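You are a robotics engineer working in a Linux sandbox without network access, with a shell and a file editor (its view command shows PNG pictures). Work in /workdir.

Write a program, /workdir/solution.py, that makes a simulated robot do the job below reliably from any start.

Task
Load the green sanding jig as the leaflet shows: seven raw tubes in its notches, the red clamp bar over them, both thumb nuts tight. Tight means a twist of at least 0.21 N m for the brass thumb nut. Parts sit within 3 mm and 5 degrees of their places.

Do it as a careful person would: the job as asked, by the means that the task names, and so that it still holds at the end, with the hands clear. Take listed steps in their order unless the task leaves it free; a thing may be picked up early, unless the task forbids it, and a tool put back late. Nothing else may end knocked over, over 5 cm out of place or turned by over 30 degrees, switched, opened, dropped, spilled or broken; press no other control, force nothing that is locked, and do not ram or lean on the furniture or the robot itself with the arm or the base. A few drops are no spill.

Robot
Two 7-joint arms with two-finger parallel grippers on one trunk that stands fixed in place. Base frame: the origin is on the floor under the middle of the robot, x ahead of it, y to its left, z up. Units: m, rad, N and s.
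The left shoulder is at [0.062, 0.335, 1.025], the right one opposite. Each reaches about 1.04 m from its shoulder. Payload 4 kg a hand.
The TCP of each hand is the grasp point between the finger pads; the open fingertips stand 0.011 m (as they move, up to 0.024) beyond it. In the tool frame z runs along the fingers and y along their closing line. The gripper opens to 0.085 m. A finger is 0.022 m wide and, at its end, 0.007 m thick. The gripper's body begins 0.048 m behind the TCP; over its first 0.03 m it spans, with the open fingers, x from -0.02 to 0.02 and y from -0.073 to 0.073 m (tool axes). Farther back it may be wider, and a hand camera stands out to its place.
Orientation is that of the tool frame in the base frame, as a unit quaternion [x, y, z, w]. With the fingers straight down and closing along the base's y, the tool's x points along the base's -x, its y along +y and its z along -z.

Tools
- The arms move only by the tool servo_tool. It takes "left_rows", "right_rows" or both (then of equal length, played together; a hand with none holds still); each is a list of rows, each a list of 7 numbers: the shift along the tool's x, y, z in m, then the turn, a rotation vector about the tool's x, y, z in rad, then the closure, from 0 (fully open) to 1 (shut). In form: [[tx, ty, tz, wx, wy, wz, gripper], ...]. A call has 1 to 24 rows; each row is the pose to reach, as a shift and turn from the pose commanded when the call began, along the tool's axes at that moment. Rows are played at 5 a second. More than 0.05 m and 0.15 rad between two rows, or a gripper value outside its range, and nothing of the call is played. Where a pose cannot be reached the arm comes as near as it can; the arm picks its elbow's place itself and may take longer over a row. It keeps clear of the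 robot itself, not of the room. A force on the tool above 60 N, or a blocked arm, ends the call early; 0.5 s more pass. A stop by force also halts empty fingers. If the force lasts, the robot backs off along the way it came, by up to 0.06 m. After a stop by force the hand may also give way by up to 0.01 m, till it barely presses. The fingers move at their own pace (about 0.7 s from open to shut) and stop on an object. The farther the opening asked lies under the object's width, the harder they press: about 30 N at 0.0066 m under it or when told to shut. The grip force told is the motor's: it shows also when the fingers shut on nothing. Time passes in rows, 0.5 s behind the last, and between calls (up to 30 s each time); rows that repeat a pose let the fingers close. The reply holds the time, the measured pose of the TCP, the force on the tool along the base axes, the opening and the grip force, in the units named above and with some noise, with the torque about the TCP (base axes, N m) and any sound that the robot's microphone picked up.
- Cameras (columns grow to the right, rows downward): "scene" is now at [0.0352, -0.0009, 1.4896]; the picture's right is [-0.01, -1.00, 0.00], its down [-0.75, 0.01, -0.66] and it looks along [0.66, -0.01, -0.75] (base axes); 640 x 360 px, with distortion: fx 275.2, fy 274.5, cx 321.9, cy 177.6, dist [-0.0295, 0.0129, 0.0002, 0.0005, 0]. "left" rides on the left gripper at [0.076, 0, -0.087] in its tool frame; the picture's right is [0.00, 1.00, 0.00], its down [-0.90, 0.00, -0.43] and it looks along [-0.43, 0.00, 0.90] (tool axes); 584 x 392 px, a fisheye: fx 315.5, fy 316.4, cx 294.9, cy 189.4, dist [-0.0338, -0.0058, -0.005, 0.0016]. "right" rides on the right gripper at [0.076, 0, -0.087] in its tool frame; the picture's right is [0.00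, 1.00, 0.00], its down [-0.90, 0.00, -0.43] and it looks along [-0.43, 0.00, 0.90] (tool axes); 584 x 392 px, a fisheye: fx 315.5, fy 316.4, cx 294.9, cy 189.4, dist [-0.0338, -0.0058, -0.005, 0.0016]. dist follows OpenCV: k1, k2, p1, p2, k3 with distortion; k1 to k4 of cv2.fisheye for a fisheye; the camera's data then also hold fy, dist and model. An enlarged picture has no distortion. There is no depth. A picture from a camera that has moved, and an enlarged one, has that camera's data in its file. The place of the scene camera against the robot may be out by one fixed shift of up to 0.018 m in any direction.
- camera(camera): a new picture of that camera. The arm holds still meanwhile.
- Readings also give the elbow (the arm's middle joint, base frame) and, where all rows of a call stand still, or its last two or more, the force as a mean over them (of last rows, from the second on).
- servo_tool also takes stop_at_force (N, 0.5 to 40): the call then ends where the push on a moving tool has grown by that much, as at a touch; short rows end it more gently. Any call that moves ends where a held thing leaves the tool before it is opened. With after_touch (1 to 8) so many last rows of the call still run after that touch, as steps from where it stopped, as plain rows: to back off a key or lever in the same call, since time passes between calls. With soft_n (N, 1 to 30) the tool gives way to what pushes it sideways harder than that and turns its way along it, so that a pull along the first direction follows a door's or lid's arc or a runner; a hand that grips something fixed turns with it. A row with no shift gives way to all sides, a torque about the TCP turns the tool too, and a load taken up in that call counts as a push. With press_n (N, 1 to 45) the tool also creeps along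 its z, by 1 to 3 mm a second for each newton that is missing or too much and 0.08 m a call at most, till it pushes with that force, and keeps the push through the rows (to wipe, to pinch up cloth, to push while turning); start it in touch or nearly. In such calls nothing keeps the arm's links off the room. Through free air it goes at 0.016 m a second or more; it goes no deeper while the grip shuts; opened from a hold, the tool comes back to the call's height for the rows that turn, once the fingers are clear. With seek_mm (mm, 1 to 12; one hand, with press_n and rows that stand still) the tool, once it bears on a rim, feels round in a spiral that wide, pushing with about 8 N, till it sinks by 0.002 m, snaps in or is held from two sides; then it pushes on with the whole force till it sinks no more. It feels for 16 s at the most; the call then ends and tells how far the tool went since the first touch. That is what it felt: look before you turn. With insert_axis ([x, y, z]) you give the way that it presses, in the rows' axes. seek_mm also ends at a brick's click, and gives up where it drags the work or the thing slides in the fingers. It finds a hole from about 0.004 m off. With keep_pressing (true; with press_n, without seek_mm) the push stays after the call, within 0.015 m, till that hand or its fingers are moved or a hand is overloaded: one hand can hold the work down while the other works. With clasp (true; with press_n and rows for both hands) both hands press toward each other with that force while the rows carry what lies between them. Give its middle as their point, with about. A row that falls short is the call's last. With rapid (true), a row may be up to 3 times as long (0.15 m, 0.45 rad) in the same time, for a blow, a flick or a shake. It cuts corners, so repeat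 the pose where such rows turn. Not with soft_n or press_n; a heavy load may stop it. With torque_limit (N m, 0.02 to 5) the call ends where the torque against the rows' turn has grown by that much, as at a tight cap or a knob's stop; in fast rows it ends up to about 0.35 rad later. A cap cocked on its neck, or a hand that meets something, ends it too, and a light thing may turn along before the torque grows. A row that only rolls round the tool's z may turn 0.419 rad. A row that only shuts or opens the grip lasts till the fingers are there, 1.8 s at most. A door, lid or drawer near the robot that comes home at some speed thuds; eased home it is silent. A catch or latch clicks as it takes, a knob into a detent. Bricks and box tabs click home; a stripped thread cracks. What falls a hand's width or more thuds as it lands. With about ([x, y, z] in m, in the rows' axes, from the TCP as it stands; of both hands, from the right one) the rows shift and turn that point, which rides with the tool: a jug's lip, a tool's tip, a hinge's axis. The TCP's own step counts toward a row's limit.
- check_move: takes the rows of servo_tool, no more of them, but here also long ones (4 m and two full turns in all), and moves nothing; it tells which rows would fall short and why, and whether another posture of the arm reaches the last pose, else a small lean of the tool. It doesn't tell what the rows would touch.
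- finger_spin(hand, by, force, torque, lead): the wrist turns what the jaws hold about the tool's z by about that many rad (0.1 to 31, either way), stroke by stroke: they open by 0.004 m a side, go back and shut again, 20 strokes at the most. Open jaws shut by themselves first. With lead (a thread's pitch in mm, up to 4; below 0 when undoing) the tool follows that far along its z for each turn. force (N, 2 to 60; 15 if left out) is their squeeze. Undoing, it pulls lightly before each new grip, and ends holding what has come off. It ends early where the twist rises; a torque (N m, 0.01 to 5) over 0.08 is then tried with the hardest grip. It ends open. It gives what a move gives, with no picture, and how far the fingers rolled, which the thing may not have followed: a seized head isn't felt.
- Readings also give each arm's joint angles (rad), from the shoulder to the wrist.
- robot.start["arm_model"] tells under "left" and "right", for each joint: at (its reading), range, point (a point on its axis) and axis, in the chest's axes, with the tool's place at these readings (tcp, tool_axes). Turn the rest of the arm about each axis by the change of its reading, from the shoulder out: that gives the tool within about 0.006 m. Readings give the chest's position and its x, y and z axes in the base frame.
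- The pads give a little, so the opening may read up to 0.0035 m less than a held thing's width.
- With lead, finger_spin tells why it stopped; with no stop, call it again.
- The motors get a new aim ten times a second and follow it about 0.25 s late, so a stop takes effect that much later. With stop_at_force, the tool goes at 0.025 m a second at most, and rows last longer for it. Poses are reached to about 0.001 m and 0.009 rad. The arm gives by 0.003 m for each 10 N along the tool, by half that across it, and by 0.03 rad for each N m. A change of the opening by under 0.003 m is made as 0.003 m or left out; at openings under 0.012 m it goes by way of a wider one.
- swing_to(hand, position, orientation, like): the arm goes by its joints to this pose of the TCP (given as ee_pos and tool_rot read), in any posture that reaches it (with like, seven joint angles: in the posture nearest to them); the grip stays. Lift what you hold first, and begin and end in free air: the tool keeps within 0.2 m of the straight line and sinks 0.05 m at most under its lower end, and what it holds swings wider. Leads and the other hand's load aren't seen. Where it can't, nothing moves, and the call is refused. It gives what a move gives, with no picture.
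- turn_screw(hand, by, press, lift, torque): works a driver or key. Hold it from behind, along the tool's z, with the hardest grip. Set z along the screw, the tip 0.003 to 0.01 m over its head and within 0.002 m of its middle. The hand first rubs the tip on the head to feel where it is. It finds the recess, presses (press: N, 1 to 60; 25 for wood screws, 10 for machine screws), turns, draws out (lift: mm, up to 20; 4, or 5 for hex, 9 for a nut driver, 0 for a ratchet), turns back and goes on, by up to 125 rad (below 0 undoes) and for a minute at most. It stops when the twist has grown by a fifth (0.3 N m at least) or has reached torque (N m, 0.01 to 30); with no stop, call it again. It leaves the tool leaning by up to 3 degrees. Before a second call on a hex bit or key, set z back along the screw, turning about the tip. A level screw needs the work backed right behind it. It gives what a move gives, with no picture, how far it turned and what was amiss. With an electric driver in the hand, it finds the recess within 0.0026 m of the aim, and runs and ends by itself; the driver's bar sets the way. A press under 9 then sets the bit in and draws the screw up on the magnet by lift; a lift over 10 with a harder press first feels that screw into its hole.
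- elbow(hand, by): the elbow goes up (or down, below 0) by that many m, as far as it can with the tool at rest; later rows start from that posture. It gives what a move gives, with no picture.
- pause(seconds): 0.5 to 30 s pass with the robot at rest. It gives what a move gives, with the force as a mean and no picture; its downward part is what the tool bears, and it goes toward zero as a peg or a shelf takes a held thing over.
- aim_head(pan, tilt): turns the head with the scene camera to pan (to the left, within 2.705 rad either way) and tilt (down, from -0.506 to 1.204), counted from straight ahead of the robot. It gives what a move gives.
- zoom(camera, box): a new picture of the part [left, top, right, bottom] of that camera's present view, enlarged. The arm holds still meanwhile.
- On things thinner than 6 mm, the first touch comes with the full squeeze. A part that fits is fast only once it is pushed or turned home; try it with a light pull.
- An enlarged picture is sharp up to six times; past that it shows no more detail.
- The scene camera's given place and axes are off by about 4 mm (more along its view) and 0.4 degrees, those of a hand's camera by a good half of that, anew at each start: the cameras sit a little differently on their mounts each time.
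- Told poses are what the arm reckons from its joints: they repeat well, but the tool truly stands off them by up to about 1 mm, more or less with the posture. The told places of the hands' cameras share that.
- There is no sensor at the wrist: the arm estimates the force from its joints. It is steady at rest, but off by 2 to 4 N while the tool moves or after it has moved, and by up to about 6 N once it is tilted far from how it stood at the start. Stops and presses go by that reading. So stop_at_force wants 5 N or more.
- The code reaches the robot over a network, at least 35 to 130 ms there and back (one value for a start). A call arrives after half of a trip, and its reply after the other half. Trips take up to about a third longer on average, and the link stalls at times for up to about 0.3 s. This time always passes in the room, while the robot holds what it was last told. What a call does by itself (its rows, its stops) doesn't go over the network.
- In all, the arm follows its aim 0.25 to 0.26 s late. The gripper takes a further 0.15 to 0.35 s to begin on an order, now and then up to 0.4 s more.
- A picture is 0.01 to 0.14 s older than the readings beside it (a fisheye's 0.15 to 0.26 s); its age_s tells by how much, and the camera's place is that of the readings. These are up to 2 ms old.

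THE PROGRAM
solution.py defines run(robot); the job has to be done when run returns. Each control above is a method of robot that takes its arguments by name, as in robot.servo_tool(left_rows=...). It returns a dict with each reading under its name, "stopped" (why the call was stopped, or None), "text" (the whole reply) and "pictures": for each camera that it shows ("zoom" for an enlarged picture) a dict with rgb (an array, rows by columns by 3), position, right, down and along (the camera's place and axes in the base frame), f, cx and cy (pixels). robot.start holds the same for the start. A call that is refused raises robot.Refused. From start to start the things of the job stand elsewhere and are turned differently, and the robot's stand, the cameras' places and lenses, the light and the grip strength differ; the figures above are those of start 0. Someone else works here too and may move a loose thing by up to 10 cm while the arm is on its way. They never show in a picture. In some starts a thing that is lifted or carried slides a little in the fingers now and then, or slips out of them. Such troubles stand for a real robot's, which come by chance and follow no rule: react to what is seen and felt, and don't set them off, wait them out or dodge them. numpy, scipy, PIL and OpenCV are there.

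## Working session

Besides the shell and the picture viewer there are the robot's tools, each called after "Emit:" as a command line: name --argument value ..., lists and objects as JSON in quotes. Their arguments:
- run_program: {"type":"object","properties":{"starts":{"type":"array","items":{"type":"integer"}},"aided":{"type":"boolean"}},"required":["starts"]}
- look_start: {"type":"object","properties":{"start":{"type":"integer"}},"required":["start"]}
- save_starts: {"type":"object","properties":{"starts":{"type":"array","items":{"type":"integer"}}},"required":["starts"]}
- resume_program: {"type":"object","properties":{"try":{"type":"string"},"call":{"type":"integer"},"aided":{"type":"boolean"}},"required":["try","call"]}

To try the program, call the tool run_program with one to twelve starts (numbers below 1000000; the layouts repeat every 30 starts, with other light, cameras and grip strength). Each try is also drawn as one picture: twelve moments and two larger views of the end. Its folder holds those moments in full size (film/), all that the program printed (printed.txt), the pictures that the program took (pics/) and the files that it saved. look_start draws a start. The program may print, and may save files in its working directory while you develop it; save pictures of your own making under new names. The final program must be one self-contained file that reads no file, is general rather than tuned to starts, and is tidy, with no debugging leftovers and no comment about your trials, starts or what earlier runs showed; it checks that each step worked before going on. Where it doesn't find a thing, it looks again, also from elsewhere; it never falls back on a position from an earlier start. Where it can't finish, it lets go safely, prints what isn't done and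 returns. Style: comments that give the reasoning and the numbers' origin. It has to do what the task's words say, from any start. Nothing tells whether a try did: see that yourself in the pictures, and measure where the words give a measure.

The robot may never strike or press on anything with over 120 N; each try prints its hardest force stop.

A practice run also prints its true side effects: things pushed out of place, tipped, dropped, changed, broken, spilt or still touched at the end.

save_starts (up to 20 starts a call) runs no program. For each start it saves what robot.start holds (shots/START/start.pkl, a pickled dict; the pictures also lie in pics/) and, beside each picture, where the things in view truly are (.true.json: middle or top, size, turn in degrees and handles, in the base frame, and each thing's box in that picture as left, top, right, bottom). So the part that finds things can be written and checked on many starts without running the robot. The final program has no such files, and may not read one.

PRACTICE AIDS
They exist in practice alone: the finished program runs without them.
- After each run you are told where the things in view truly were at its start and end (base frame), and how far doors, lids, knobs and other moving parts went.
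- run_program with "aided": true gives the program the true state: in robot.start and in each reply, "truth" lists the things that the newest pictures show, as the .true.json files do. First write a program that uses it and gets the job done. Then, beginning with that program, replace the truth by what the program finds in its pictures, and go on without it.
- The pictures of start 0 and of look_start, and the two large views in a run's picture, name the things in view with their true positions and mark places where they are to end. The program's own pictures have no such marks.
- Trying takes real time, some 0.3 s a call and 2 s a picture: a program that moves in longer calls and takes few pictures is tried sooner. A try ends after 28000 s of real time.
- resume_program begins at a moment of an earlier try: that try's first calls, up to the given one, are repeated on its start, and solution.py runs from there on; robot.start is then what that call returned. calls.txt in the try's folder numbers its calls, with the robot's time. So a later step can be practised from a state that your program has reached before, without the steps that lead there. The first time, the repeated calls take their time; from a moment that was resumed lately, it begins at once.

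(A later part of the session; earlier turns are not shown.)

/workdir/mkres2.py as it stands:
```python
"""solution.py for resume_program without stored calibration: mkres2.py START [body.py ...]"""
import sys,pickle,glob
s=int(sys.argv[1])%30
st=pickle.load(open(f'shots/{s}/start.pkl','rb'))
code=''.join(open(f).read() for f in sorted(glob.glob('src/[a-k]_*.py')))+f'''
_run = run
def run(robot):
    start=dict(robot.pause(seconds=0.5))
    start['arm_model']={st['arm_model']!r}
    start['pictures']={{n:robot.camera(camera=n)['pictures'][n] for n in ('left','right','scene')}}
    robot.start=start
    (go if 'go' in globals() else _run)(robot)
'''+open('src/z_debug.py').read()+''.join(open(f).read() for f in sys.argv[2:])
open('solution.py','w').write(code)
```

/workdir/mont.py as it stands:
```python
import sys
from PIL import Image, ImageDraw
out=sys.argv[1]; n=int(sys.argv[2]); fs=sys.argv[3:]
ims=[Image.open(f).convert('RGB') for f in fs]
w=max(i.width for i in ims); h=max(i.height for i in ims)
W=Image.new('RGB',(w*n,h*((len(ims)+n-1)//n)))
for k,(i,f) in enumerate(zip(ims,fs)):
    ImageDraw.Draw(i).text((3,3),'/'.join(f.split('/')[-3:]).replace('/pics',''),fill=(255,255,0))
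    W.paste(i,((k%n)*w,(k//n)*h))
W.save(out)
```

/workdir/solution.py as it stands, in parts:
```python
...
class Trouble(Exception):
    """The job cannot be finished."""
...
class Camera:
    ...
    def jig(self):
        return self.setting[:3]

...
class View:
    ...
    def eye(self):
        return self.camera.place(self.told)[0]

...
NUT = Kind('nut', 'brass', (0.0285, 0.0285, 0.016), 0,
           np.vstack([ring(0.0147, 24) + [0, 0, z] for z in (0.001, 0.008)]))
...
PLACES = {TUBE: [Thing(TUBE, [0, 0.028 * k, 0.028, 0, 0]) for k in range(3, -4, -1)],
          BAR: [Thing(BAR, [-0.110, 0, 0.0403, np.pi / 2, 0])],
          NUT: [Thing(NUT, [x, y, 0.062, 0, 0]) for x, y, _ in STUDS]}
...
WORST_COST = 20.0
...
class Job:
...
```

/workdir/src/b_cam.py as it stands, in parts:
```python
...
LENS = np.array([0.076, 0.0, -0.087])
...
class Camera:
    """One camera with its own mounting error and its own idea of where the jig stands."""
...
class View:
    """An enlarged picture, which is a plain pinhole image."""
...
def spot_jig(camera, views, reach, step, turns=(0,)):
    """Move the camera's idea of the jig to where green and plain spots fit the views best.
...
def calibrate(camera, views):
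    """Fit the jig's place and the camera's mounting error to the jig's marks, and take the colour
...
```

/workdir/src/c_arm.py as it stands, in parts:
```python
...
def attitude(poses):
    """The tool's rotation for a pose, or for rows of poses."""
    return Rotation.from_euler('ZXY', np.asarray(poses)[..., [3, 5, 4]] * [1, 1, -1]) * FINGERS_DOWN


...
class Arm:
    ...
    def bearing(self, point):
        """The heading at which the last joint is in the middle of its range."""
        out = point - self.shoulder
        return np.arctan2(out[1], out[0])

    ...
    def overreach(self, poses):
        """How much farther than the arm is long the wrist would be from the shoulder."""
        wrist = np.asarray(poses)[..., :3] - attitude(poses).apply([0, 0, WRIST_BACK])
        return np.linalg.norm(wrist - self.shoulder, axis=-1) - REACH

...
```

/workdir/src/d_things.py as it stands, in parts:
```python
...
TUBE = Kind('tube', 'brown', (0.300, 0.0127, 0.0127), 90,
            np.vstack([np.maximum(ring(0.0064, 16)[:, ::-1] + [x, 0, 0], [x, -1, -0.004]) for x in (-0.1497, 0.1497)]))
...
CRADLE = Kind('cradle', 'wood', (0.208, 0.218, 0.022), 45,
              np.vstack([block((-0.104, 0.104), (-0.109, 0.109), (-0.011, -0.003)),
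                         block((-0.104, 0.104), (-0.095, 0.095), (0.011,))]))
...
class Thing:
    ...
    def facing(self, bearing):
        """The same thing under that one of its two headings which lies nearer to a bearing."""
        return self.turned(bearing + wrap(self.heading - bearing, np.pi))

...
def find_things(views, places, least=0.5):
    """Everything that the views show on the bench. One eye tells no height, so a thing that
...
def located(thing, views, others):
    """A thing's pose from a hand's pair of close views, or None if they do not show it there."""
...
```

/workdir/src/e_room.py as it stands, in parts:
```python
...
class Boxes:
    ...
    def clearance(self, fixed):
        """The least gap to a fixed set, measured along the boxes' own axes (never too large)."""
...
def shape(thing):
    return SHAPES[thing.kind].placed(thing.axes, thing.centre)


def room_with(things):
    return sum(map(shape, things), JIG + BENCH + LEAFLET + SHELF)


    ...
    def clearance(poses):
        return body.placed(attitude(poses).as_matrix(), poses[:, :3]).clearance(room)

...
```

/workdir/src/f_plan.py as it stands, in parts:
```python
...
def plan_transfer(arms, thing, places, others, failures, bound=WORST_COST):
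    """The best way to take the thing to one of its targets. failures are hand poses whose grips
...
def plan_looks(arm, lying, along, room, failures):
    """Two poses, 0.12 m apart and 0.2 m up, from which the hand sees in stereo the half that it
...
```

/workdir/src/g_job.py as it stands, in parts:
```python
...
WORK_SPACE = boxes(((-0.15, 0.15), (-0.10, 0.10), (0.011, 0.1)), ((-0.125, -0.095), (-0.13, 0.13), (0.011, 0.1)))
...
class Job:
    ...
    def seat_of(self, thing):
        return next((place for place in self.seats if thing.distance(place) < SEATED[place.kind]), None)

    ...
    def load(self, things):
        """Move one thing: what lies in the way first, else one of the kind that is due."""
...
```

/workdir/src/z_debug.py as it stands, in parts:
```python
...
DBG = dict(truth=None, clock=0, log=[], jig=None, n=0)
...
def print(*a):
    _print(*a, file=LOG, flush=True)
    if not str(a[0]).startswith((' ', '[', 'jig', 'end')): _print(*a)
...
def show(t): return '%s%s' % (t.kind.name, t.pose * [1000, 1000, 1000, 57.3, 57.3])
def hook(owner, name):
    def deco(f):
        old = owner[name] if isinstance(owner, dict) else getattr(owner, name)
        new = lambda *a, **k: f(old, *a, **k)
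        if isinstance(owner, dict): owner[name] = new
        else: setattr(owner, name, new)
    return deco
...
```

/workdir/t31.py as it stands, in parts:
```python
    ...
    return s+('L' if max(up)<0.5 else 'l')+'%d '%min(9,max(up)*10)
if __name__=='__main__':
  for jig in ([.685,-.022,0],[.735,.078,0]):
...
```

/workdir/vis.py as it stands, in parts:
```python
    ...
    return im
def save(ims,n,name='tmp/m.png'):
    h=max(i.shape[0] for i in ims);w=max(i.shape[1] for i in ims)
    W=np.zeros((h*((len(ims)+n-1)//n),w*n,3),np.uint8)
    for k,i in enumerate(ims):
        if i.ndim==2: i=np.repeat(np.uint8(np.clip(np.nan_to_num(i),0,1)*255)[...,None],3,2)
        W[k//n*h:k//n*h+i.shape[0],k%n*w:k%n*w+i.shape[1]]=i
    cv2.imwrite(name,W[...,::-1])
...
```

```bash
cd /workdir && md5sum solution.py; ls runs/059_start1103 runs/059_start1103/film; ls runs/059_start1103/pics | head -8; ls runs/059_start1103/pics | wc -l; head -c 1500 runs/059_start1103/calls.txt
```

```text
2c2128c7802e8f9ffcbd11b35d391846  solution.py
runs/059_start1103:
calls.txt
film
film.png
pics
printed.txt
solution.py

runs/059_start1103/film:
00_0s.png
01_31s.png
02_89s.png
03_129s.png
04_183s.png
05_257s.png
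06_396s.png
07_549s.png
08_742s.png
09_925s.png
10_1139s.png
11_1296s.png
000_left.json
000_left.png
000_right.json
000_right.png
000_scene.json
000_scene.png
012_scene.json
012_scene.png
200
1 1.3 s servo_tool
2 5.1 s servo_tool
3 8.7 s servo_tool
4 10.3 s servo_tool
5 14.0 s servo_tool
6 17.6 s servo_tool
7 20.0 s swing_to
8 21.1 s aim_head
9 21.2 s camera
10 21.3 s zoom
11 21.5 s zoom
12 21.7 s zoom
13 21.8 s zoom
14 24.2 s servo_tool
15 26.4 s servo_tool
16 26.4 s zoom
17 28.4 s servo_tool
18 28.5 s zoom
19 31.4 s servo_tool
20 31.4 s zoom
21 34.0 s servo_tool
22 34.1 s zoom
23 35.7 s servo_tool
24 35.8 s zoom
25 37.1 s servo_tool
26 41.5 s servo_tool
27 43.9 s servo_tool
28 46.2 s servo_tool
29 48.4 s servo_tool
30 48.5 s zoom
31 50.4 s servo_tool
32 50.5 s zoom
33 53.3 s servo_tool
34 53.4 s zoom
35 56.0 s servo_tool
36 56.0 s zoom
37 57.6 s servo_tool
38 57.8 s zoom
39 59.2 s servo_tool
40 63.6 s servo_tool
41 65.8 s servo_tool
42 66.0 s zoom
43 66.1 s zoom
44 73.9 s servo_tool
45 76.9 s servo_tool
46 79.8 s servo_tool
47 79.9 s zoom
48 81.3 s servo_tool
49 81.4 s zoom
50 84.6 s servo_tool
51 89.0 s servo_tool
52 90.1 s servo_tool
53 90.2 s zoom
54 94.2 s servo_tool
55 97.2 s servo_tool
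56 99.9 s servo_tool
57 102.9 s servo_tool
58 105.7 s servo_tool
59 106.8 s servo_tool
60 108.8 s servo_tool
61 111.0 s servo_tool
62 113.1 s servo_tool
63 113.2 s zoom
64 113.3 s zoom
65 121.8 s servo_tool
66 124.6 s servo_tool
67 127.3 s servo_tool
68 127.4 s zoom
69 128.8 s servo_tool
70 128.8 s zoom
71 133.5 s servo_tool
72 136.5 s servo_tool
73 139.4 s servo_tool
74 140.8 s servo_tool
75 140.9 s zoom
76 143.7 s servo_tool
77 146.4 s servo_tool
78 150.2 s servo_tool
79 1
```

View /workdir/runs/059_start1103/film.png

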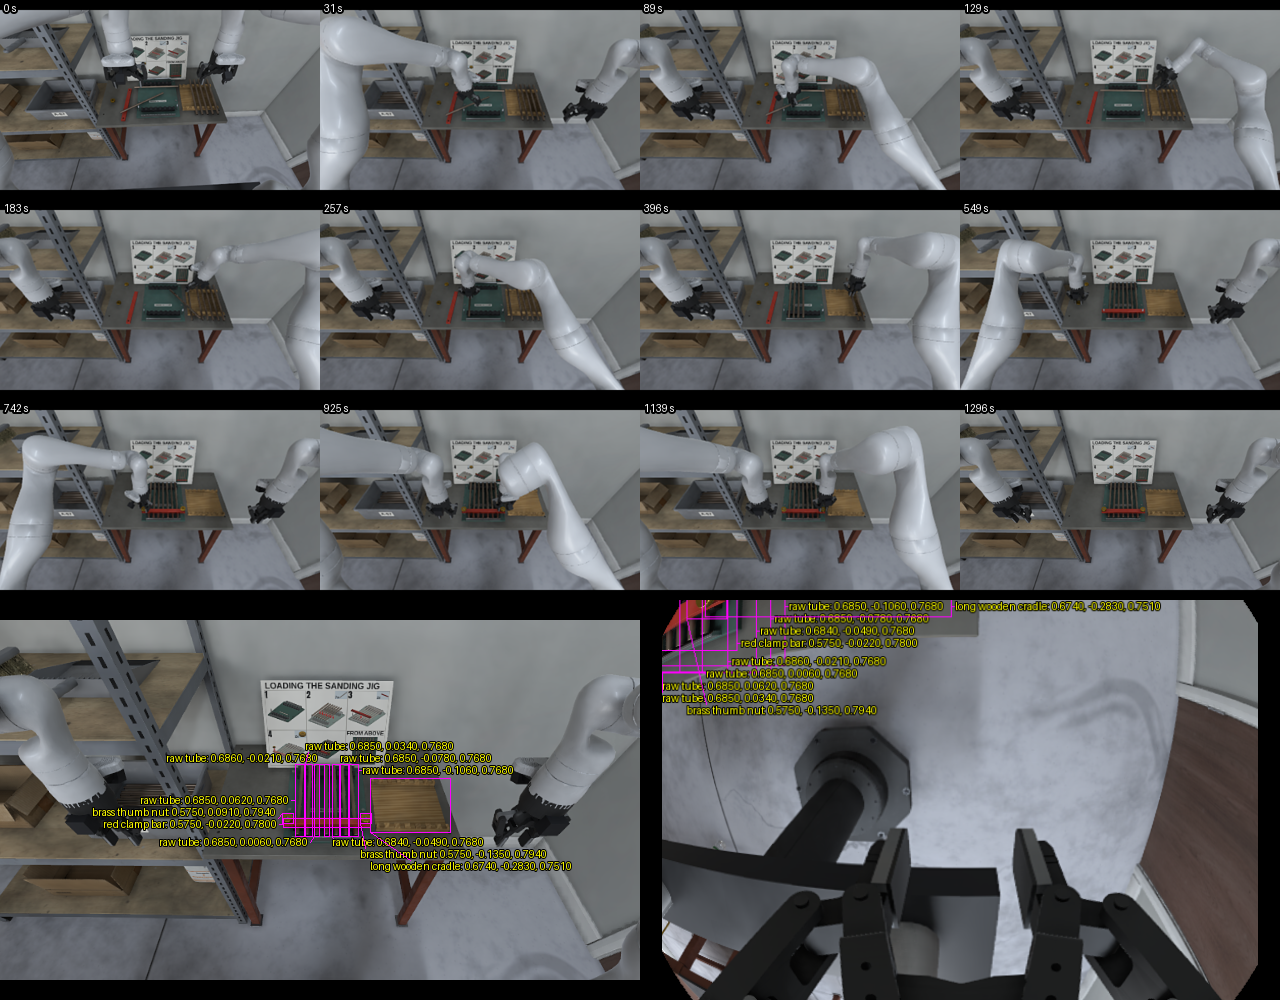

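```bash
cd /workdir && cat > t33.py <<'E'
"""first/last head zooms of each try of a run: leaflet shift and end state"""
import sys,glob,json,cv2,numpy as np
ims=[]
for d in sorted(glob.glob(f'runs/{sys.argv[1]}_start*')):
    calls=[l.split() for l in open(d+'/calls.txt')]
    F=sorted(glob.glob(d+'/film/*.png'))
    a=cv2.imread(sorted(glob.glob(d+'/pics/0[01]?_scene.png'))[1]); b=cv2.imread(F[-1])
    ims.append((d,a,b))
    print(d,a.shape,b.shape,len(calls),sum(c[-1]=='finger_spin' for c in calls))
E
python3 t33.py 059; ls runs/059_start1103/pics/*.png | xargs -n1 basename | tr '\n' ' '; cat runs/059_start1103/pics/012_scene.json
```

```text
runs/059_start1100 (360, 640, 3) (400, 640, 3) 577 6
runs/059_start1101 (360, 640, 3) (400, 640, 3) 596 6
runs/059_start1102 (360, 640, 3) (400, 640, 3) 577 6
runs/059_start1103 (360, 640, 3) (400, 640, 3) 669 6
runs/059_start1104 (360, 640, 3) (400, 640, 3) 641 6
runs/059_start1105 (360, 640, 3) (400, 640, 3) 640 6
runs/059_start1106 (360, 640, 3) (400, 640, 3) 590 6
runs/059_start1107 (360, 640, 3) (400, 640, 3) 579 6
runs/059_start1108 (360, 640, 3) (400, 640, 3) 577 6
runs/059_start1109 (360, 640, 3) (400, 640, 3) 607 6
runs/059_start1110 (360, 640, 3) (400, 640, 3) 578 6
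runs/059_start1111 (360, 640, 3) (400, 640, 3) 599 6
000_left.png 000_right.png 000_scene.png 012_scene.png 013_zoom.png 014_zoom.png 015_zoom.png 016_zoom.png 020_zoom.png 022_zoom.png 025_zoom.png 027_zoom.png 029_zoom.png 037_zoom.png 040_zoom.png 042_zoom.png 045_zoom.png 047_zoom.png 052_zoom.png 053_zoom.png 059_zoom.png 061_zoom.png 066_zoom.png 080_zoom.png 081_zoom.png 086_zoom.png 089_zoom.png 095_zoom.png 105_zoom.png 106_zoom.png 110_zoom.png 112_zoom.png 117_zoom.png 118_zoom.png 121_zoom.png 123_zoom.png 128_zoom.png 129_zoom.png 133_zoom.png 135_zoom.png 139_zoom.png 140_zoom.png 144_zoom.png 146_zoom.png 151_zoom.png 152_zoom.png 155_zoom.png 157_zoom.png 162_zoom.png 163_zoom.png 166_zoom.png 168_zoom.png 173_zoom.png 185_zoom.png 186_zoom.png 189_zoom.png 191_zoom.png 196_zoom.png 206_zoom.png 207_zoom.png 210_zoom.png 212_zoom.png 217_zoom.png 227_zoom.png 228_zoom.png 231_zoom.png 233_zoom.png 238_zoom.png 248_zoom.png 249_zoom.png 252_zoom.png 254_zoom.png 258_zoom.png 268_zoom.png 269_zoom.png 273_zoom.png 275_zoom.png 279_zoom.png 289_zoom.png 290_zoom.png 293_zoom.png 295_zoom.png 299_zoom.png 309_zoom.png 310_zoom.png 313_zoom.png 315_zoom.png 321_zoom.png 333_zoom.png 334_zoom.png 337_zoom.png 339_zoom.png 352_zoom.png 353_zoom.png 356_zoom.png 358_zoom.png 373_zoom.png 374_zoom.png 726_zoom.png 727_zoom.png {"position": [0.0356, -0.0001, 1.4904], "right": [-0.0005, -1.0, 0.0], "down": [-0.7434, 0.0004, -0.6688], "along": [0.6688, -0.0004, -0.7434], "f": 304.8, "cx": 321.9, "cy": 177.6, "fy": 304.0, "dist": [-0.0295, 0.0129, 0.0002, 0.0005, 0], "model": "radial", "age_s": 0.023}
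```

```bash
cd /workdir && cat > t33.py <<'E'
"""first/last head zooms of each try of a run: shift of the leaflet's picture, and the end state"""
import sys,glob,json,cv2,numpy as np
rows=[];ends=[]
for d in sorted(glob.glob(f'runs/{sys.argv[1]}_start*')):
    Z=[]
    for f in sorted(glob.glob(d+'/pics/*_zoom.json')):
        j=json.load(open(f))
        if j['position'][2]>1.4: Z.append((f.replace('.json','.png'),j))
    (fb,jb)=Z[-2]; fb2=Z[-1][0]
    same=[f for f,j in Z if abs(j['cx']-jb['cx'])<0.01 and abs(j['cy']-jb['cy'])<0.01 and abs(j['f']-jb['f'])<0.01]
    a,b=cv2.imread(same[0]),cv2.imread(fb)
    g=lambda i:np.float32(cv2.cvtColor(i,cv2.COLOR_BGR2GRAY))
    A,B=g(a)[:45],g(b)[:45]
    r=cv2.matchTemplate(A,B[8:-8,100:330],cv2.TM_CCOEFF_NORMED); y,x=np.unravel_index(r.argmax(),r.shape)
    print(d[-4:],same[0][-12:],fb[-12:],'top strip shift px',x-100,y-8,'corr %.2f'%r.max())
    im=np.hstack([cv2.resize(i,None,fx=.6,fy=.6,interpolation=cv2.INTER_AREA) for i in (a,b)])
    cv2.putText(im,d[-4:],(4,205),0,.6,(0,255,255),2); rows.append(im)
while len(rows)%2: rows.append(rows[0]*0)
cv2.imwrite('tmp/m.png',np.vstack([np.hstack(rows[i:i+2]) for i in range(0,len(rows),2)]))
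E
python3 t33.py 059; python3 mont.py tmp/m2.png 3 runs/059_start1103/pics/{080,105,117}_zoom.png runs/059_start1103/pics/{110,112,121,123,133,135,144,146,155}_zoom.png
```

```text
1100 053_zoom.png 630_zoom.png top strip shift px 0 0 corr 1.00
1101 052_zoom.png 649_zoom.png top strip shift px 0 0 corr 1.00
1102 051_zoom.png 628_zoom.png top strip shift px 0 0 corr 1.00
1103 052_zoom.png 726_zoom.png top strip shift px 0 0 corr 1.00
1104 014_zoom.png 697_zoom.png top strip shift px 0 0 corr 1.00
1105 052_zoom.png 694_zoom.png top strip shift px 0 0 corr 1.00
1106 050_zoom.png 642_zoom.png top strip shift px 0 0 corr 1.00
1107 051_zoom.png 631_zoom.png top strip shift px 0 0 corr 1.00
1108 051_zoom.png 628_zoom.png top strip shift px 0 0 corr 1.00
1109 051_zoom.png 660_zoom.png top strip shift px 0 0 corr 1.00
1110 051_zoom.png 630_zoom.png top strip shift px 0 0 corr 1.00
1111 053_zoom.png 652_zoom.png top strip shift px 0 0 corr 1.00
```

View /workdir/tmp/m.png

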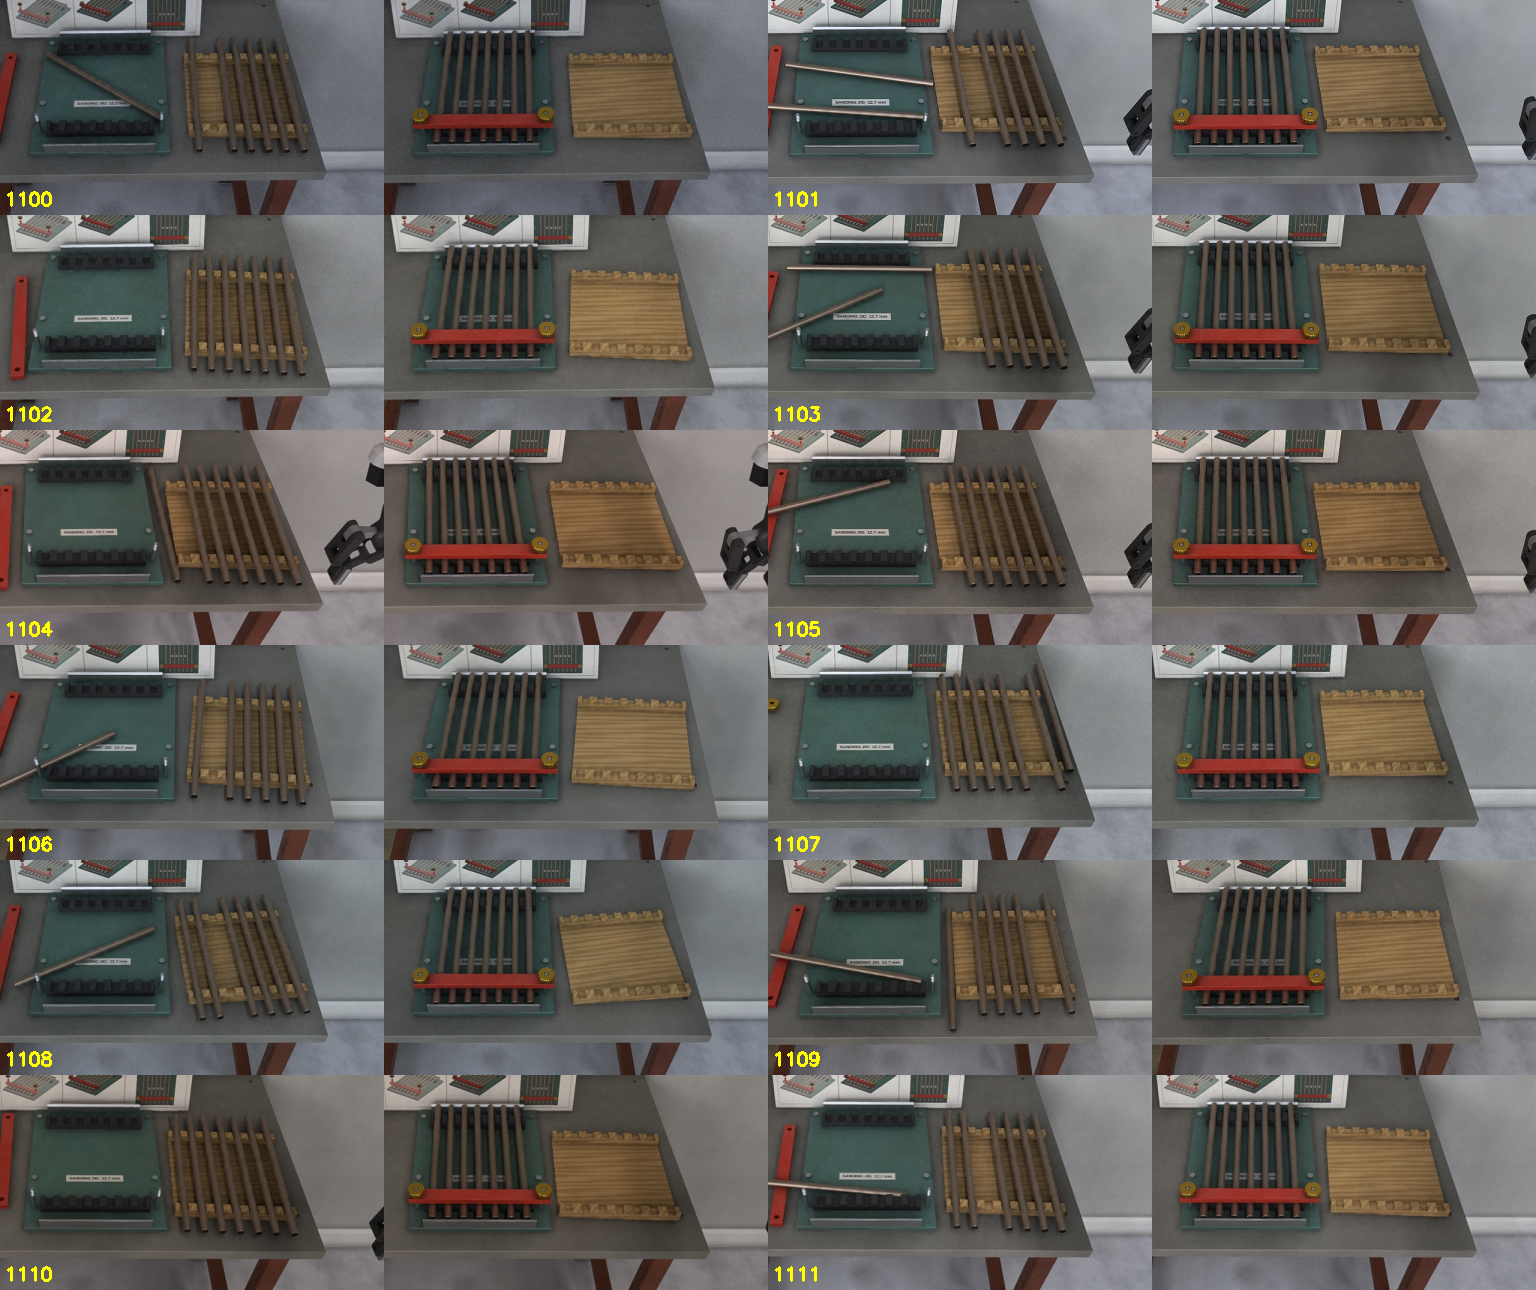

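View /workdir/tmp/m2.png

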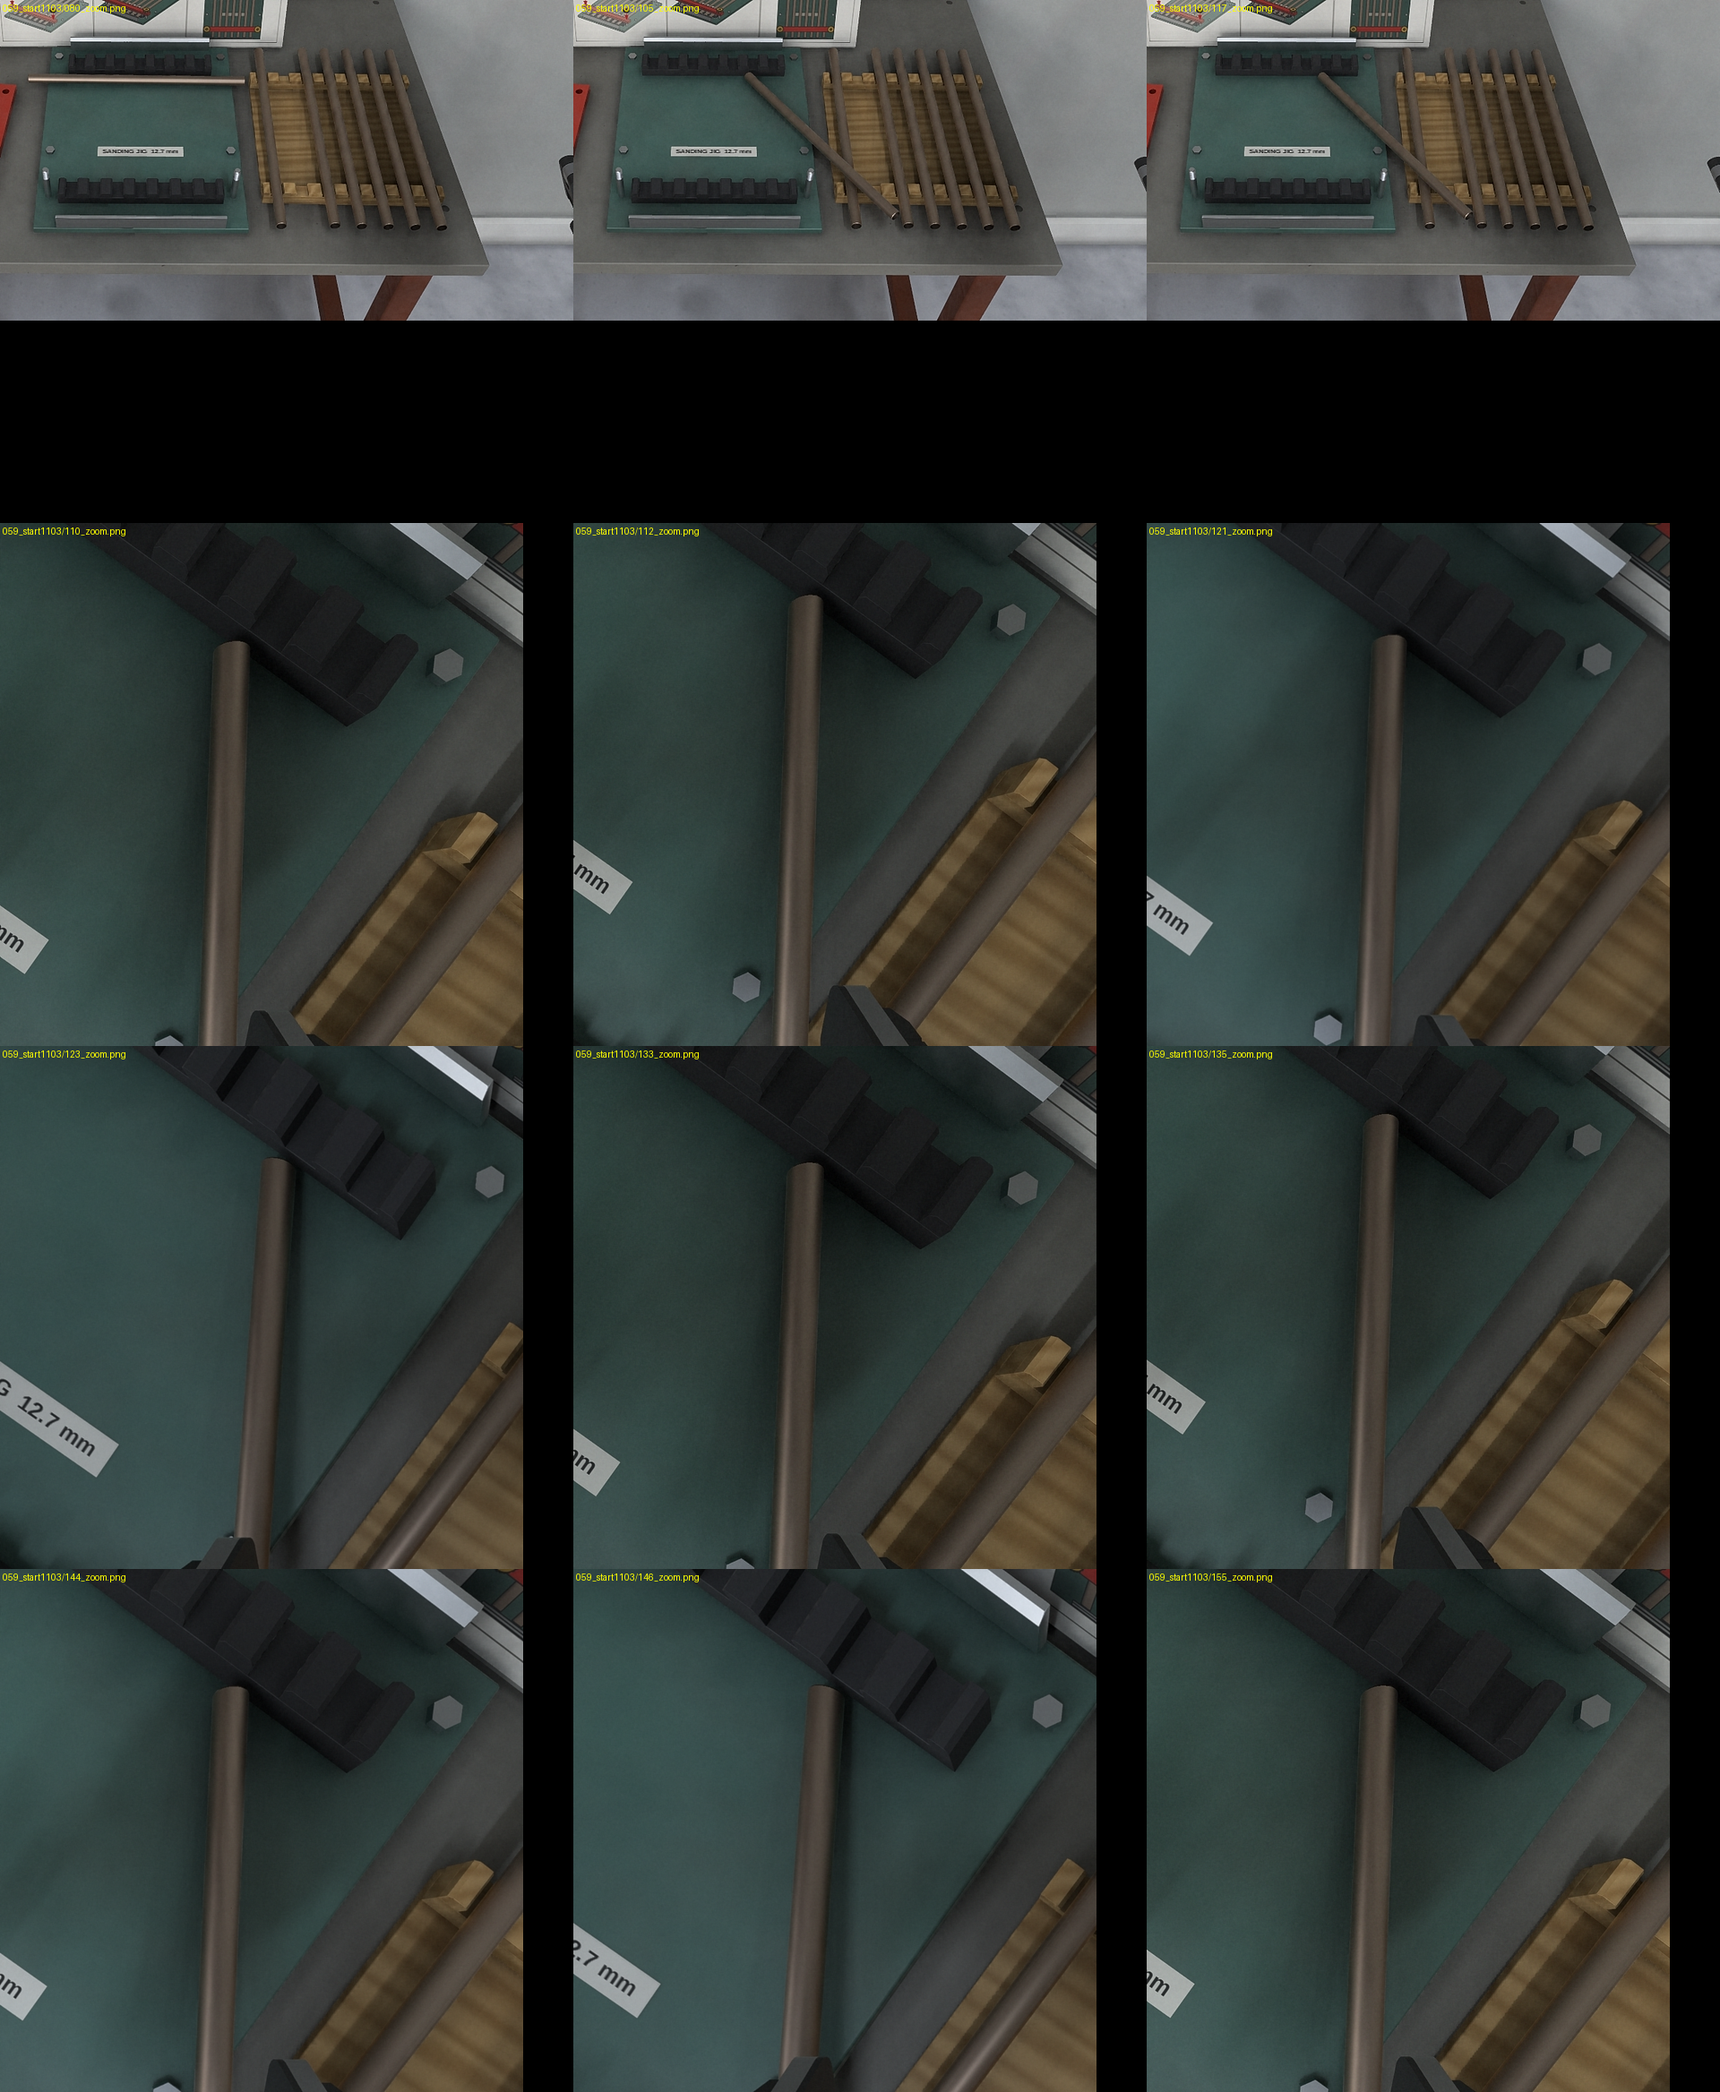

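```bash
cd /workdir && sed -n 78,112p runs/059_start1103/calls.txt | tr '\n' ';'; cat > tmp/e12.py <<'E'
Job.tighten = lambda job: job.twists.update({p: [1, 1] for p in PLACES[NUT]})
@hook(Job, 'load')
def _(old, job, things):
    if job.setbacks > 2 or len(job.empty) < 9: raise Trouble('enough')
    old(job, things)
@hook(globals(), 'plan_transfer')
def _(old, arms, thing, places, others, failures, bound=WORST_COST):
    r = old(arms, thing, places, others, failures, bound)
    if bound == WORST_COST:
        DBG.setdefault('plans', []).append(([a.side for a in arms], [a.eye.jig.copy() for a in arms], (thing.kind.name, thing.pose), [p.pose for p in places], [(o.kind.name, o.pose) for o in others], list(failures)))
        pickle.dump(DBG['plans'], open('plans.pkl', 'wb'))
        print('      plan', [a.side for a in arms], show(thing), r and r.cost)
    return r
E
python3 mkres2.py 1103 tmp/e12.py && python3 -m py_compile solution.py
```

```text
78 150.2 s servo_tool;79 153.2 s servo_tool;80 154.4 s servo_tool;81 156.0 s servo_tool;82 158.1 s servo_tool;83 158.2 s zoom;84 158.3 s zoom;85 162.1 s servo_tool;86 165.0 s servo_tool;87 165.1 s zoom;88 166.2 s servo_tool;89 166.3 s zoom;90 167.8 s servo_tool;91 170.7 s servo_tool;92 173.0 s servo_tool;93 173.1 s zoom;94 173.2 s zoom;95 176.7 s servo_tool;96 179.4 s servo_tool;97 179.5 s zoom;98 181.2 s servo_tool;99 181.3 s zoom;100 182.6 s servo_tool;101 185.4 s servo_tool;102 187.6 s servo_tool;103 187.7 s zoom;104 187.7 s zoom;105 191.7 s servo_tool;106 194.5 s servo_tool;107 194.6 s zoom;108 195.8 s servo_tool;109 195.9 s zoom;110 197.4 s servo_tool;111 200.2 s servo_tool;112 202.6 s servo_tool;
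```

Emit:
resume_program --try "059_start1103" --call 82 --aided true

```text
start 1103: the program ran to its end; ended at 284 s after 83 calls; force stops 0; side effects: none; picture: runs/060_start1103/film.png
truly, at the start (base frame, m): raw tube middle [0.672, -0.375, 0.762], turned -1.0 degrees; raw tube middle [0.672, -0.344, 0.762], turned -1.0 degrees; raw tube middle [0.673, -0.313, 0.762], turned -1.0 degrees; raw tube middle [0.674, -0.282, 0.762], turned -1.0 degrees; raw tube middle [0.674, -0.251, 0.762], turned -1.0 degrees; raw tube middle [0.77, -0.017, 0.756], turned -91.0 degrees; raw tube middle [0.635, 0.069, 0.757], turned 120.0 degrees; red clamp bar middle [0.637, 0.172, 0.746], turned -4.0 degrees; brass thumb nut middle [0.662, 0.263, 0.748], turned 133.0 degrees; brass thumb nut middle [0.837, 0.239, 0.748], turned -22.0 degrees; long wooden cradle middle [0.674, -0.282, 0.751], turned -1.0 degrees
truly, at the end (base frame, m): raw tube middle [0.672, -0.375, 0.762], turned -1.0 degrees; raw tube middle [0.672, -0.344, 0.762], turned -1.0 degrees; raw tube middle [0.673, -0.313, 0.762], turned -1.0 degrees; raw tube middle [0.674, -0.282, 0.762], turned -1.0 degrees; raw tube middle [0.674, -0.251, 0.762], turned -1.0 degrees; raw tube middle [0.686, 0.063, 0.768], turned -180.0 degrees; raw tube middle [0.685, 0.033, 0.768], turned 0.0 degrees; red clamp bar middle [0.637, 0.172, 0.746], turned -4.0 degrees; brass thumb nut middle [0.662, 0.263, 0.748], turned 133.0 degrees; brass thumb nut middle [0.837, 0.239, 0.748], turned -22.0 degrees; long wooden cradle middle [0.674, -0.282, 0.751], turned -1.0 degrees
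Not done, as enough: 5 tube(s) not in place, 1 bar(s) not in place, 2 nut(s) not in place, the left nut not tight, the right nut not tight.
```

```bash
cd /workdir && cp old/solution_059.py solution.py && cut -c1-220 runs/060_start1103/log.txt
```

```text
jig [685. -22. 740.] [ 5.7  6.5 -4.1] [0.4 0.1 0.9] [-0.3 -0.8 -1.4] t 211 0.97 0.88 0.9
[44] t 211 survey ctttttttbnn seated [] moved []
      plan ['left', 'right'] tube[ -18.8 -135.7    6.3   35.1   -0. ] None
   located tube[ -18.8 -135.7    6.3   35.1   -0. ] err [ 15.2  -7.7 -22.7] h55 t61 -> ('[-0.3  0.2  1.2] h4 t61', 'sup 0.93', 'p-82')
   located tube[ -11.1 -229.6   22.    -1.    -0. ] err [-0.1 -0.6  0. ] h1 t0 -> None
   located tube[ -11.9 -168.    22.    -1.1   -0. ] err [ 0.1 -0.   0. ] h-1 t21 -> ('[-2.7  0.1  0.1] h-11 t21', 'sup 0.70', 'p0')
      plan ['right'] tube[ -34.3 -127.8   30.2   32.2   -4.7] 2.3050126409993568
   [49] right along 0 tilt 0.23 beyond 17.5 open 24 h 32 roll 0.0 -> tube[ 0. 84. 28.  0.  0.] roll 0.0 via 0
   end tube 0.50 -0.50 0.50 0.48
   [55] carried gap 12.4 expected-true [0.  0.  1.7] h0 t60
   put expected-true [-1. -1. -0.] h0 t68
[63] t 246 survey ctttttttbnn seated [1.4] moved ['tube[   1.   85.   28. -180.    0.]']
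   located tube[ -11.8 -168.1   22.    -1.1   -0. ] err [ 0.2 -0.1  0. ] h-2 t22 -> ('[ 0.8 -0.1  0.1] h-3 t22', 'sup 0.67', 'p0')
      plan ['right'] tube[ -11.2 -168.1   22.1   -1.1    0. ] 2.2274971562078534
   [68] right along 0 tilt 0.15 beyond 17.5 open 31 h -1 roll 0.0 -> tube[ 0. 56. 28.  0.  0.] roll 0.0 via 0
   end tube -0.40 -0.50 0.50 -0.50
   [74] carried gap 12.4 expected-true [ 0.  -0.  -1.3] h0 t21
   put expected-true [ 0.  1. -0.] h0 t23
[83] t 284 survey ctttttttbnn seated [1.4 1.1] moved ['tube[ 0. 55. 28.  0.  0.]']
Not done, as enough: 5 tube(s) not in place, 1 bar(s) not in place, 2 nut(s) not in place, the left nut not tight, the right nut not tight.
end t 284 real 111 ['tube[ -13. -353.   22.   -1.    0.]', 'tube[ -13. -322.   22.   -1.    0.]', 'tube[ -12. -291.   22.   -1.    0.]', 'tube[ -11. -260.   22.   -1.    0.]', 'tube[ -11. -229.   22.   -1.    0.]', 'tube
```

```bash
cd /workdir && cat > t34.py <<'E'
"""replay the saved pictures of an unaided try offline"""
from vis import *
import json
class Fake:
    def __init__(s,n): s.start=pickle.load(open(f'shots/{n%30}/start.pkl','rb'))
def show(t): return t and '%s%s' % (t.kind.name, t.pose * [1000, 1000, 1000, 57.3, 57.3])
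def replay(d,jig):
    job=Job(Fake(int(d.split('start')[1])))
    head=job.head=Camera(None,'scene',None,jig)
    files=sorted(glob.glob(d+'/pics/*_zoom.json'))
    def view(cam,f):
        if isinstance(f,int): f=d+'/pics/%03d_zoom.json'%f
        j=json.load(open(f)); rgb=cv2.imread(f.replace('.json','.png'))[...,::-1]
        v=View(cam,(np.array(j['position']),np.array([j['right'],j['down'],j['along']])),rgb,j['f'],[j['cx'],j['cy']]); v.rgb=rgb; return v
    V=[view(head,f) for f in files[1:4]]; spot_jig(head,V,0.016,0.002,np.radians(np.arange(-3,4))); c=[calibrate(head,V)]
    for k,arm in enumerate(job.arms):
        arm.eye.setting[:3]=head.jig; V=[view(arm.eye,f) for f in files[4+5*k:9+5*k]]; spot_jig(arm.eye,V,0.04,0.002); c.append(calibrate(arm.eye,V))
    print('cal',c)
    return job,view
def go(job,view,s,h,side):
    things=find_things([view(job.head,n) for n in s],job.seats); arm=job.arms[side]
    loose=[t for t in things if t.kind is not CRADLE and not job.seat_of(t)]
    taken=[job.seat_of(t) for t in things]; places=[p for p in PLACES[TUBE] if p not in taken]
    things=[t if t in loose else job.seat_of(t) or t for t in things]
    return things,loose,places,arm,[view(arm.eye,n) for n in h]
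if __name__=='__main__':
    job,view=replay('runs/059_start1103',[.69,-.02,0])
    for s,h,side in (((105,106),(110,112),1),((117,118),(121,123),0),((128,129),(133,135),1),((139,140),(144,146),0),((151,152),(155,157),1),((162,163),(166,168),0)):
        things,loose,places,arm,views=go(job,view,s,h,side)
        thing=[t for t in loose if shape(t).clearance(WORK_SPACE)<0][0]
        near=[thing]+[o for o in loose if o is not thing and shape(o).clearance(shape(thing))<0.025]
        measured={o:located(o,views,things) for o in near}
        print(s,arm.side)
        for o,m in measured.items(): print('   ',show(o),'->',show(m),getattr(m,'support',None),m and len(m.seen))
        things=[measured.get(o) or o for o in things]
        for t in filter(None,measured.values()):
            r=plan_transfer([arm],t,places,[o for o in things if o is not t],[]); print('      plan',show(t),r and r.cost)
E
python3 t34.py
```

```text
cal [np.float64(0.9258457620807247), np.float64(0.8734587203013569), np.float64(0.8742958396984193)]
(105, 106) right
    tube[ -18.69 -135.64    6.35   35.2    -0.  ] -> tube[ -20.57 -131.07   12.86   33.25   -2.11] 0.9302325581395349 84
    tube[ -11.1  -229.7    22.05   -0.91    0.  ] -> None None None
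    tube[ -11.88 -168.11   22.05   -1.07   -0.  ] -> tube[ -26.03 -163.52   38.73   -1.85   -1.38] 0.6761173619953207 33
      plan tube[ -20.57 -131.07   12.86   33.25   -2.11] None
      plan tube[ -26.03 -163.52   38.73   -1.85   -1.38] 2.198350543874196
(117, 118) left
    tube[ -29.21 -135.05   16.35   35.15   -0.  ] -> tube[ -37.35 -126.4    26.6    32.2    -4.85] 0.9302325581395349 80
    tube[ -11.17 -229.77   22.05   -0.94    0.  ] -> None None None
    tube[ -12.03 -168.13   22.05   -1.08   -0.  ] -> tube[  -4.53 -165.81   22.04   -1.26   -0.  ] 0.8125 29
      plan tube[ -37.35 -126.4    26.6    32.2    -4.85] None
      plan tube[  -4.53 -165.81   22.04   -1.26   -0.  ] None
(128, 129) right
    tube[ -18.96 -135.91    6.35   35.22   -0.  ] -> tube[ -20.34 -131.04   12.66   33.29   -2.25] 0.9302325581395349 84
    tube[ -11.28 -229.7    22.05   -0.95    0.  ] -> None None None
    tube[ -11.73 -168.1    22.05   -1.07   -0.  ] -> tube[ -25.85 -163.82   37.7    -2.02   -1.33] 0.7464683483920738 33
      plan tube[ -20.34 -131.04   12.66   33.29   -2.25] None
      plan tube[ -25.85 -163.82   37.7    -2.02   -1.33] 2.1990624263989824
(139, 140) left
    tube[ -19.11 -135.94    6.35   35.18   -0.  ] -> tube[ -40.1  -126.02   32.64   31.94   -5.71] 0.41025641025641024 72
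    tube[ -11.3  -229.7    22.05   -0.96   -0.  ] -> None None None
    tube[ -11.87 -168.08   22.05   -1.11   -0.  ] -> tube[  -4.38 -165.47   22.04   -1.55   -0.  ] 0.7647058823529411 27
      plan tube[ -40.1  -126.02   32.64   31.94   -5.71] None
      plan tube[  -4.38 -165.47   22.04   -1.55   -0.  ] None
(151, 152) right
    tube[ -18.95 -135.8     6.35   35.28   -0.  ] -> tube[ -20.07 -130.94   12.74   33.18   -2.48] 0.9302325581395349 84
    tube[ -11.05 -229.65   22.05   -0.97   -0.  ] -> None None None
    tube[ -12.09 -168.08   22.05   -1.09   -0.  ] -> tube[ -25.89 -163.8    37.73   -1.95   -1.21] 0.7490806326480288 32
      plan tube[ -20.07 -130.94   12.74   33.18   -2.48] None
      plan tube[ -25.89 -163.8    37.73   -1.95   -1.21] 2.1987813913839434
(162, 163) left
    tube[ -18.97 -135.72    6.35   35.17   -0.  ] -> tube[ -39.95 -126.44   31.97   32.01   -5.39] 0.42105263157894735 71
    tube[ -11.04 -229.71   22.05   -0.97   -0.  ] -> None None None
    tube[ -11.87 -168.11   22.05   -1.11   -0.  ] -> tube[  -5.6  -165.57   22.04   -1.56   -0.  ] 0.7647058823529411 27
      plan tube[ -39.95 -126.44   31.97   32.01   -5.39] None
      plan tube[  -5.6  -165.57   22.04   -1.56   -0.  ] None
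```

```bash
cd /workdir && cat > t35.py <<'E'
from t34 import *
job,view=replay('runs/059_start1103',[.69,-.02,0])
for s,h,side in (((105,106),(110,112),1),((117,118),(121,123),0),((128,129),(133,135),1),((139,140),(144,146),0),((151,152),(155,157),1),((162,163),(166,168),0)):
    print(h,[view(job.arms[side].eye,n).eye*1000 for n in h],[view(job.arms[1-side].eye,n).eye*1000 for n in h][:0])
print(view(job.head,105).eye*1000, [a.shoulder*1000 for a in job.arms])
E
python3 t35.py
```

```text
cal [np.float64(0.9258457620807247), np.float64(0.8734587203013569), np.float64(0.8742958396984193)]
(110, 112) [array([-17.58, -51.14, 209.8 ]), array([-28.3 , -60.83, 209.9 ])] []
(121, 123) [array([-26.09, -57.61, 216.33]), array([  42.35, -156.05,  217.13])] []
(133, 135) [array([-16.56, -50.33, 208.8 ]), array([-27.98, -60.31, 208.9 ])] []
(144, 146) [array([-16.49, -57.62, 206.22]), array([  53.05, -156.36,  206.62])] []
(155, 157) [array([-17.87, -50.83, 209.6 ]), array([-27.78, -60.02, 209.5 ])] []
(166, 168) [array([-15.89, -57.32, 206.23]), array([  52.75, -156.26,  206.62])] []
[-654.81   12.59  754.67] [array([-622.76,  356.96,  284.8 ]), array([-627.52, -309.83,  284.8 ])]
```

```bash
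cd /workdir && cat > t35.py <<'E'
from t34 import *
job,view=replay('runs/059_start1103',[.69,-.02,0])
things,loose,places,arm,views=go(job,view,(105,106),(110,112),1)
thing=[t for t in loose if shape(t).clearance(WORK_SPACE)<0][0]
for arm in job.arms:
    L=plan_looks(arm,thing.facing(arm.bearing(thing.centre)),0,room_with(things),[])
    print(arm.side,[(p*[1000,1000,1000,57.3,57.3,57.3],(p[:3]+attitude(p).apply(LENS))*1000,arm.overreach(p)) for p in L[0]])
E
python3 t35.py; cat runs/059_start1103/pics/11[02]_zoom.json
```

```text
cal [np.float64(0.9258457620807247), np.float64(0.8734587203013569), np.float64(0.8742958396984193)]
left [(array([-47.96, -73.12,  96.62,  35.2 ,  22.92,   0.  ]), array([-18.45, -52.3 , 206.35]), np.float64(-0.014999999999999902)), (array([-58.83, -83.26,  96.62,  35.2 ,  22.92,   0.  ]), array([-29.32, -62.44, 206.35]), np.float64(-0.014999999999999902))]
right [(array([-42.41, -78.94,  96.62,  35.2 ,  22.92,   0.  ]), array([-12.89, -58.12, 206.35]), np.float64(-0.1902272898900904)), (array([  26.76, -177.  ,   96.62,   35.2 ,   22.92,    0.  ]), array([  56.28, -156.18,  206.35]), np.float64(-0.14427429936287384))]
{"position": [0.6656, -0.074, 0.9462], "right": [0.5753, -0.8179, 0.0002], "down": [-0.8172, -0.5748, 0.0413], "along": [-0.0337, -0.0239, -0.9991], "f": 570.3, "cx": 60.8, "cy": 449.0, "age_s": 0.19}{"position": [0.6549, -0.0837, 0.9463], "right": [0.5754, -0.8179, 0.0004], "down": [-0.8172, -0.5748, 0.0415], "along": [-0.0338, -0.0242, -0.9991], "f": 542.4, "cx": 77.7, "cy": 425.6, "age_s": 0.19}
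```

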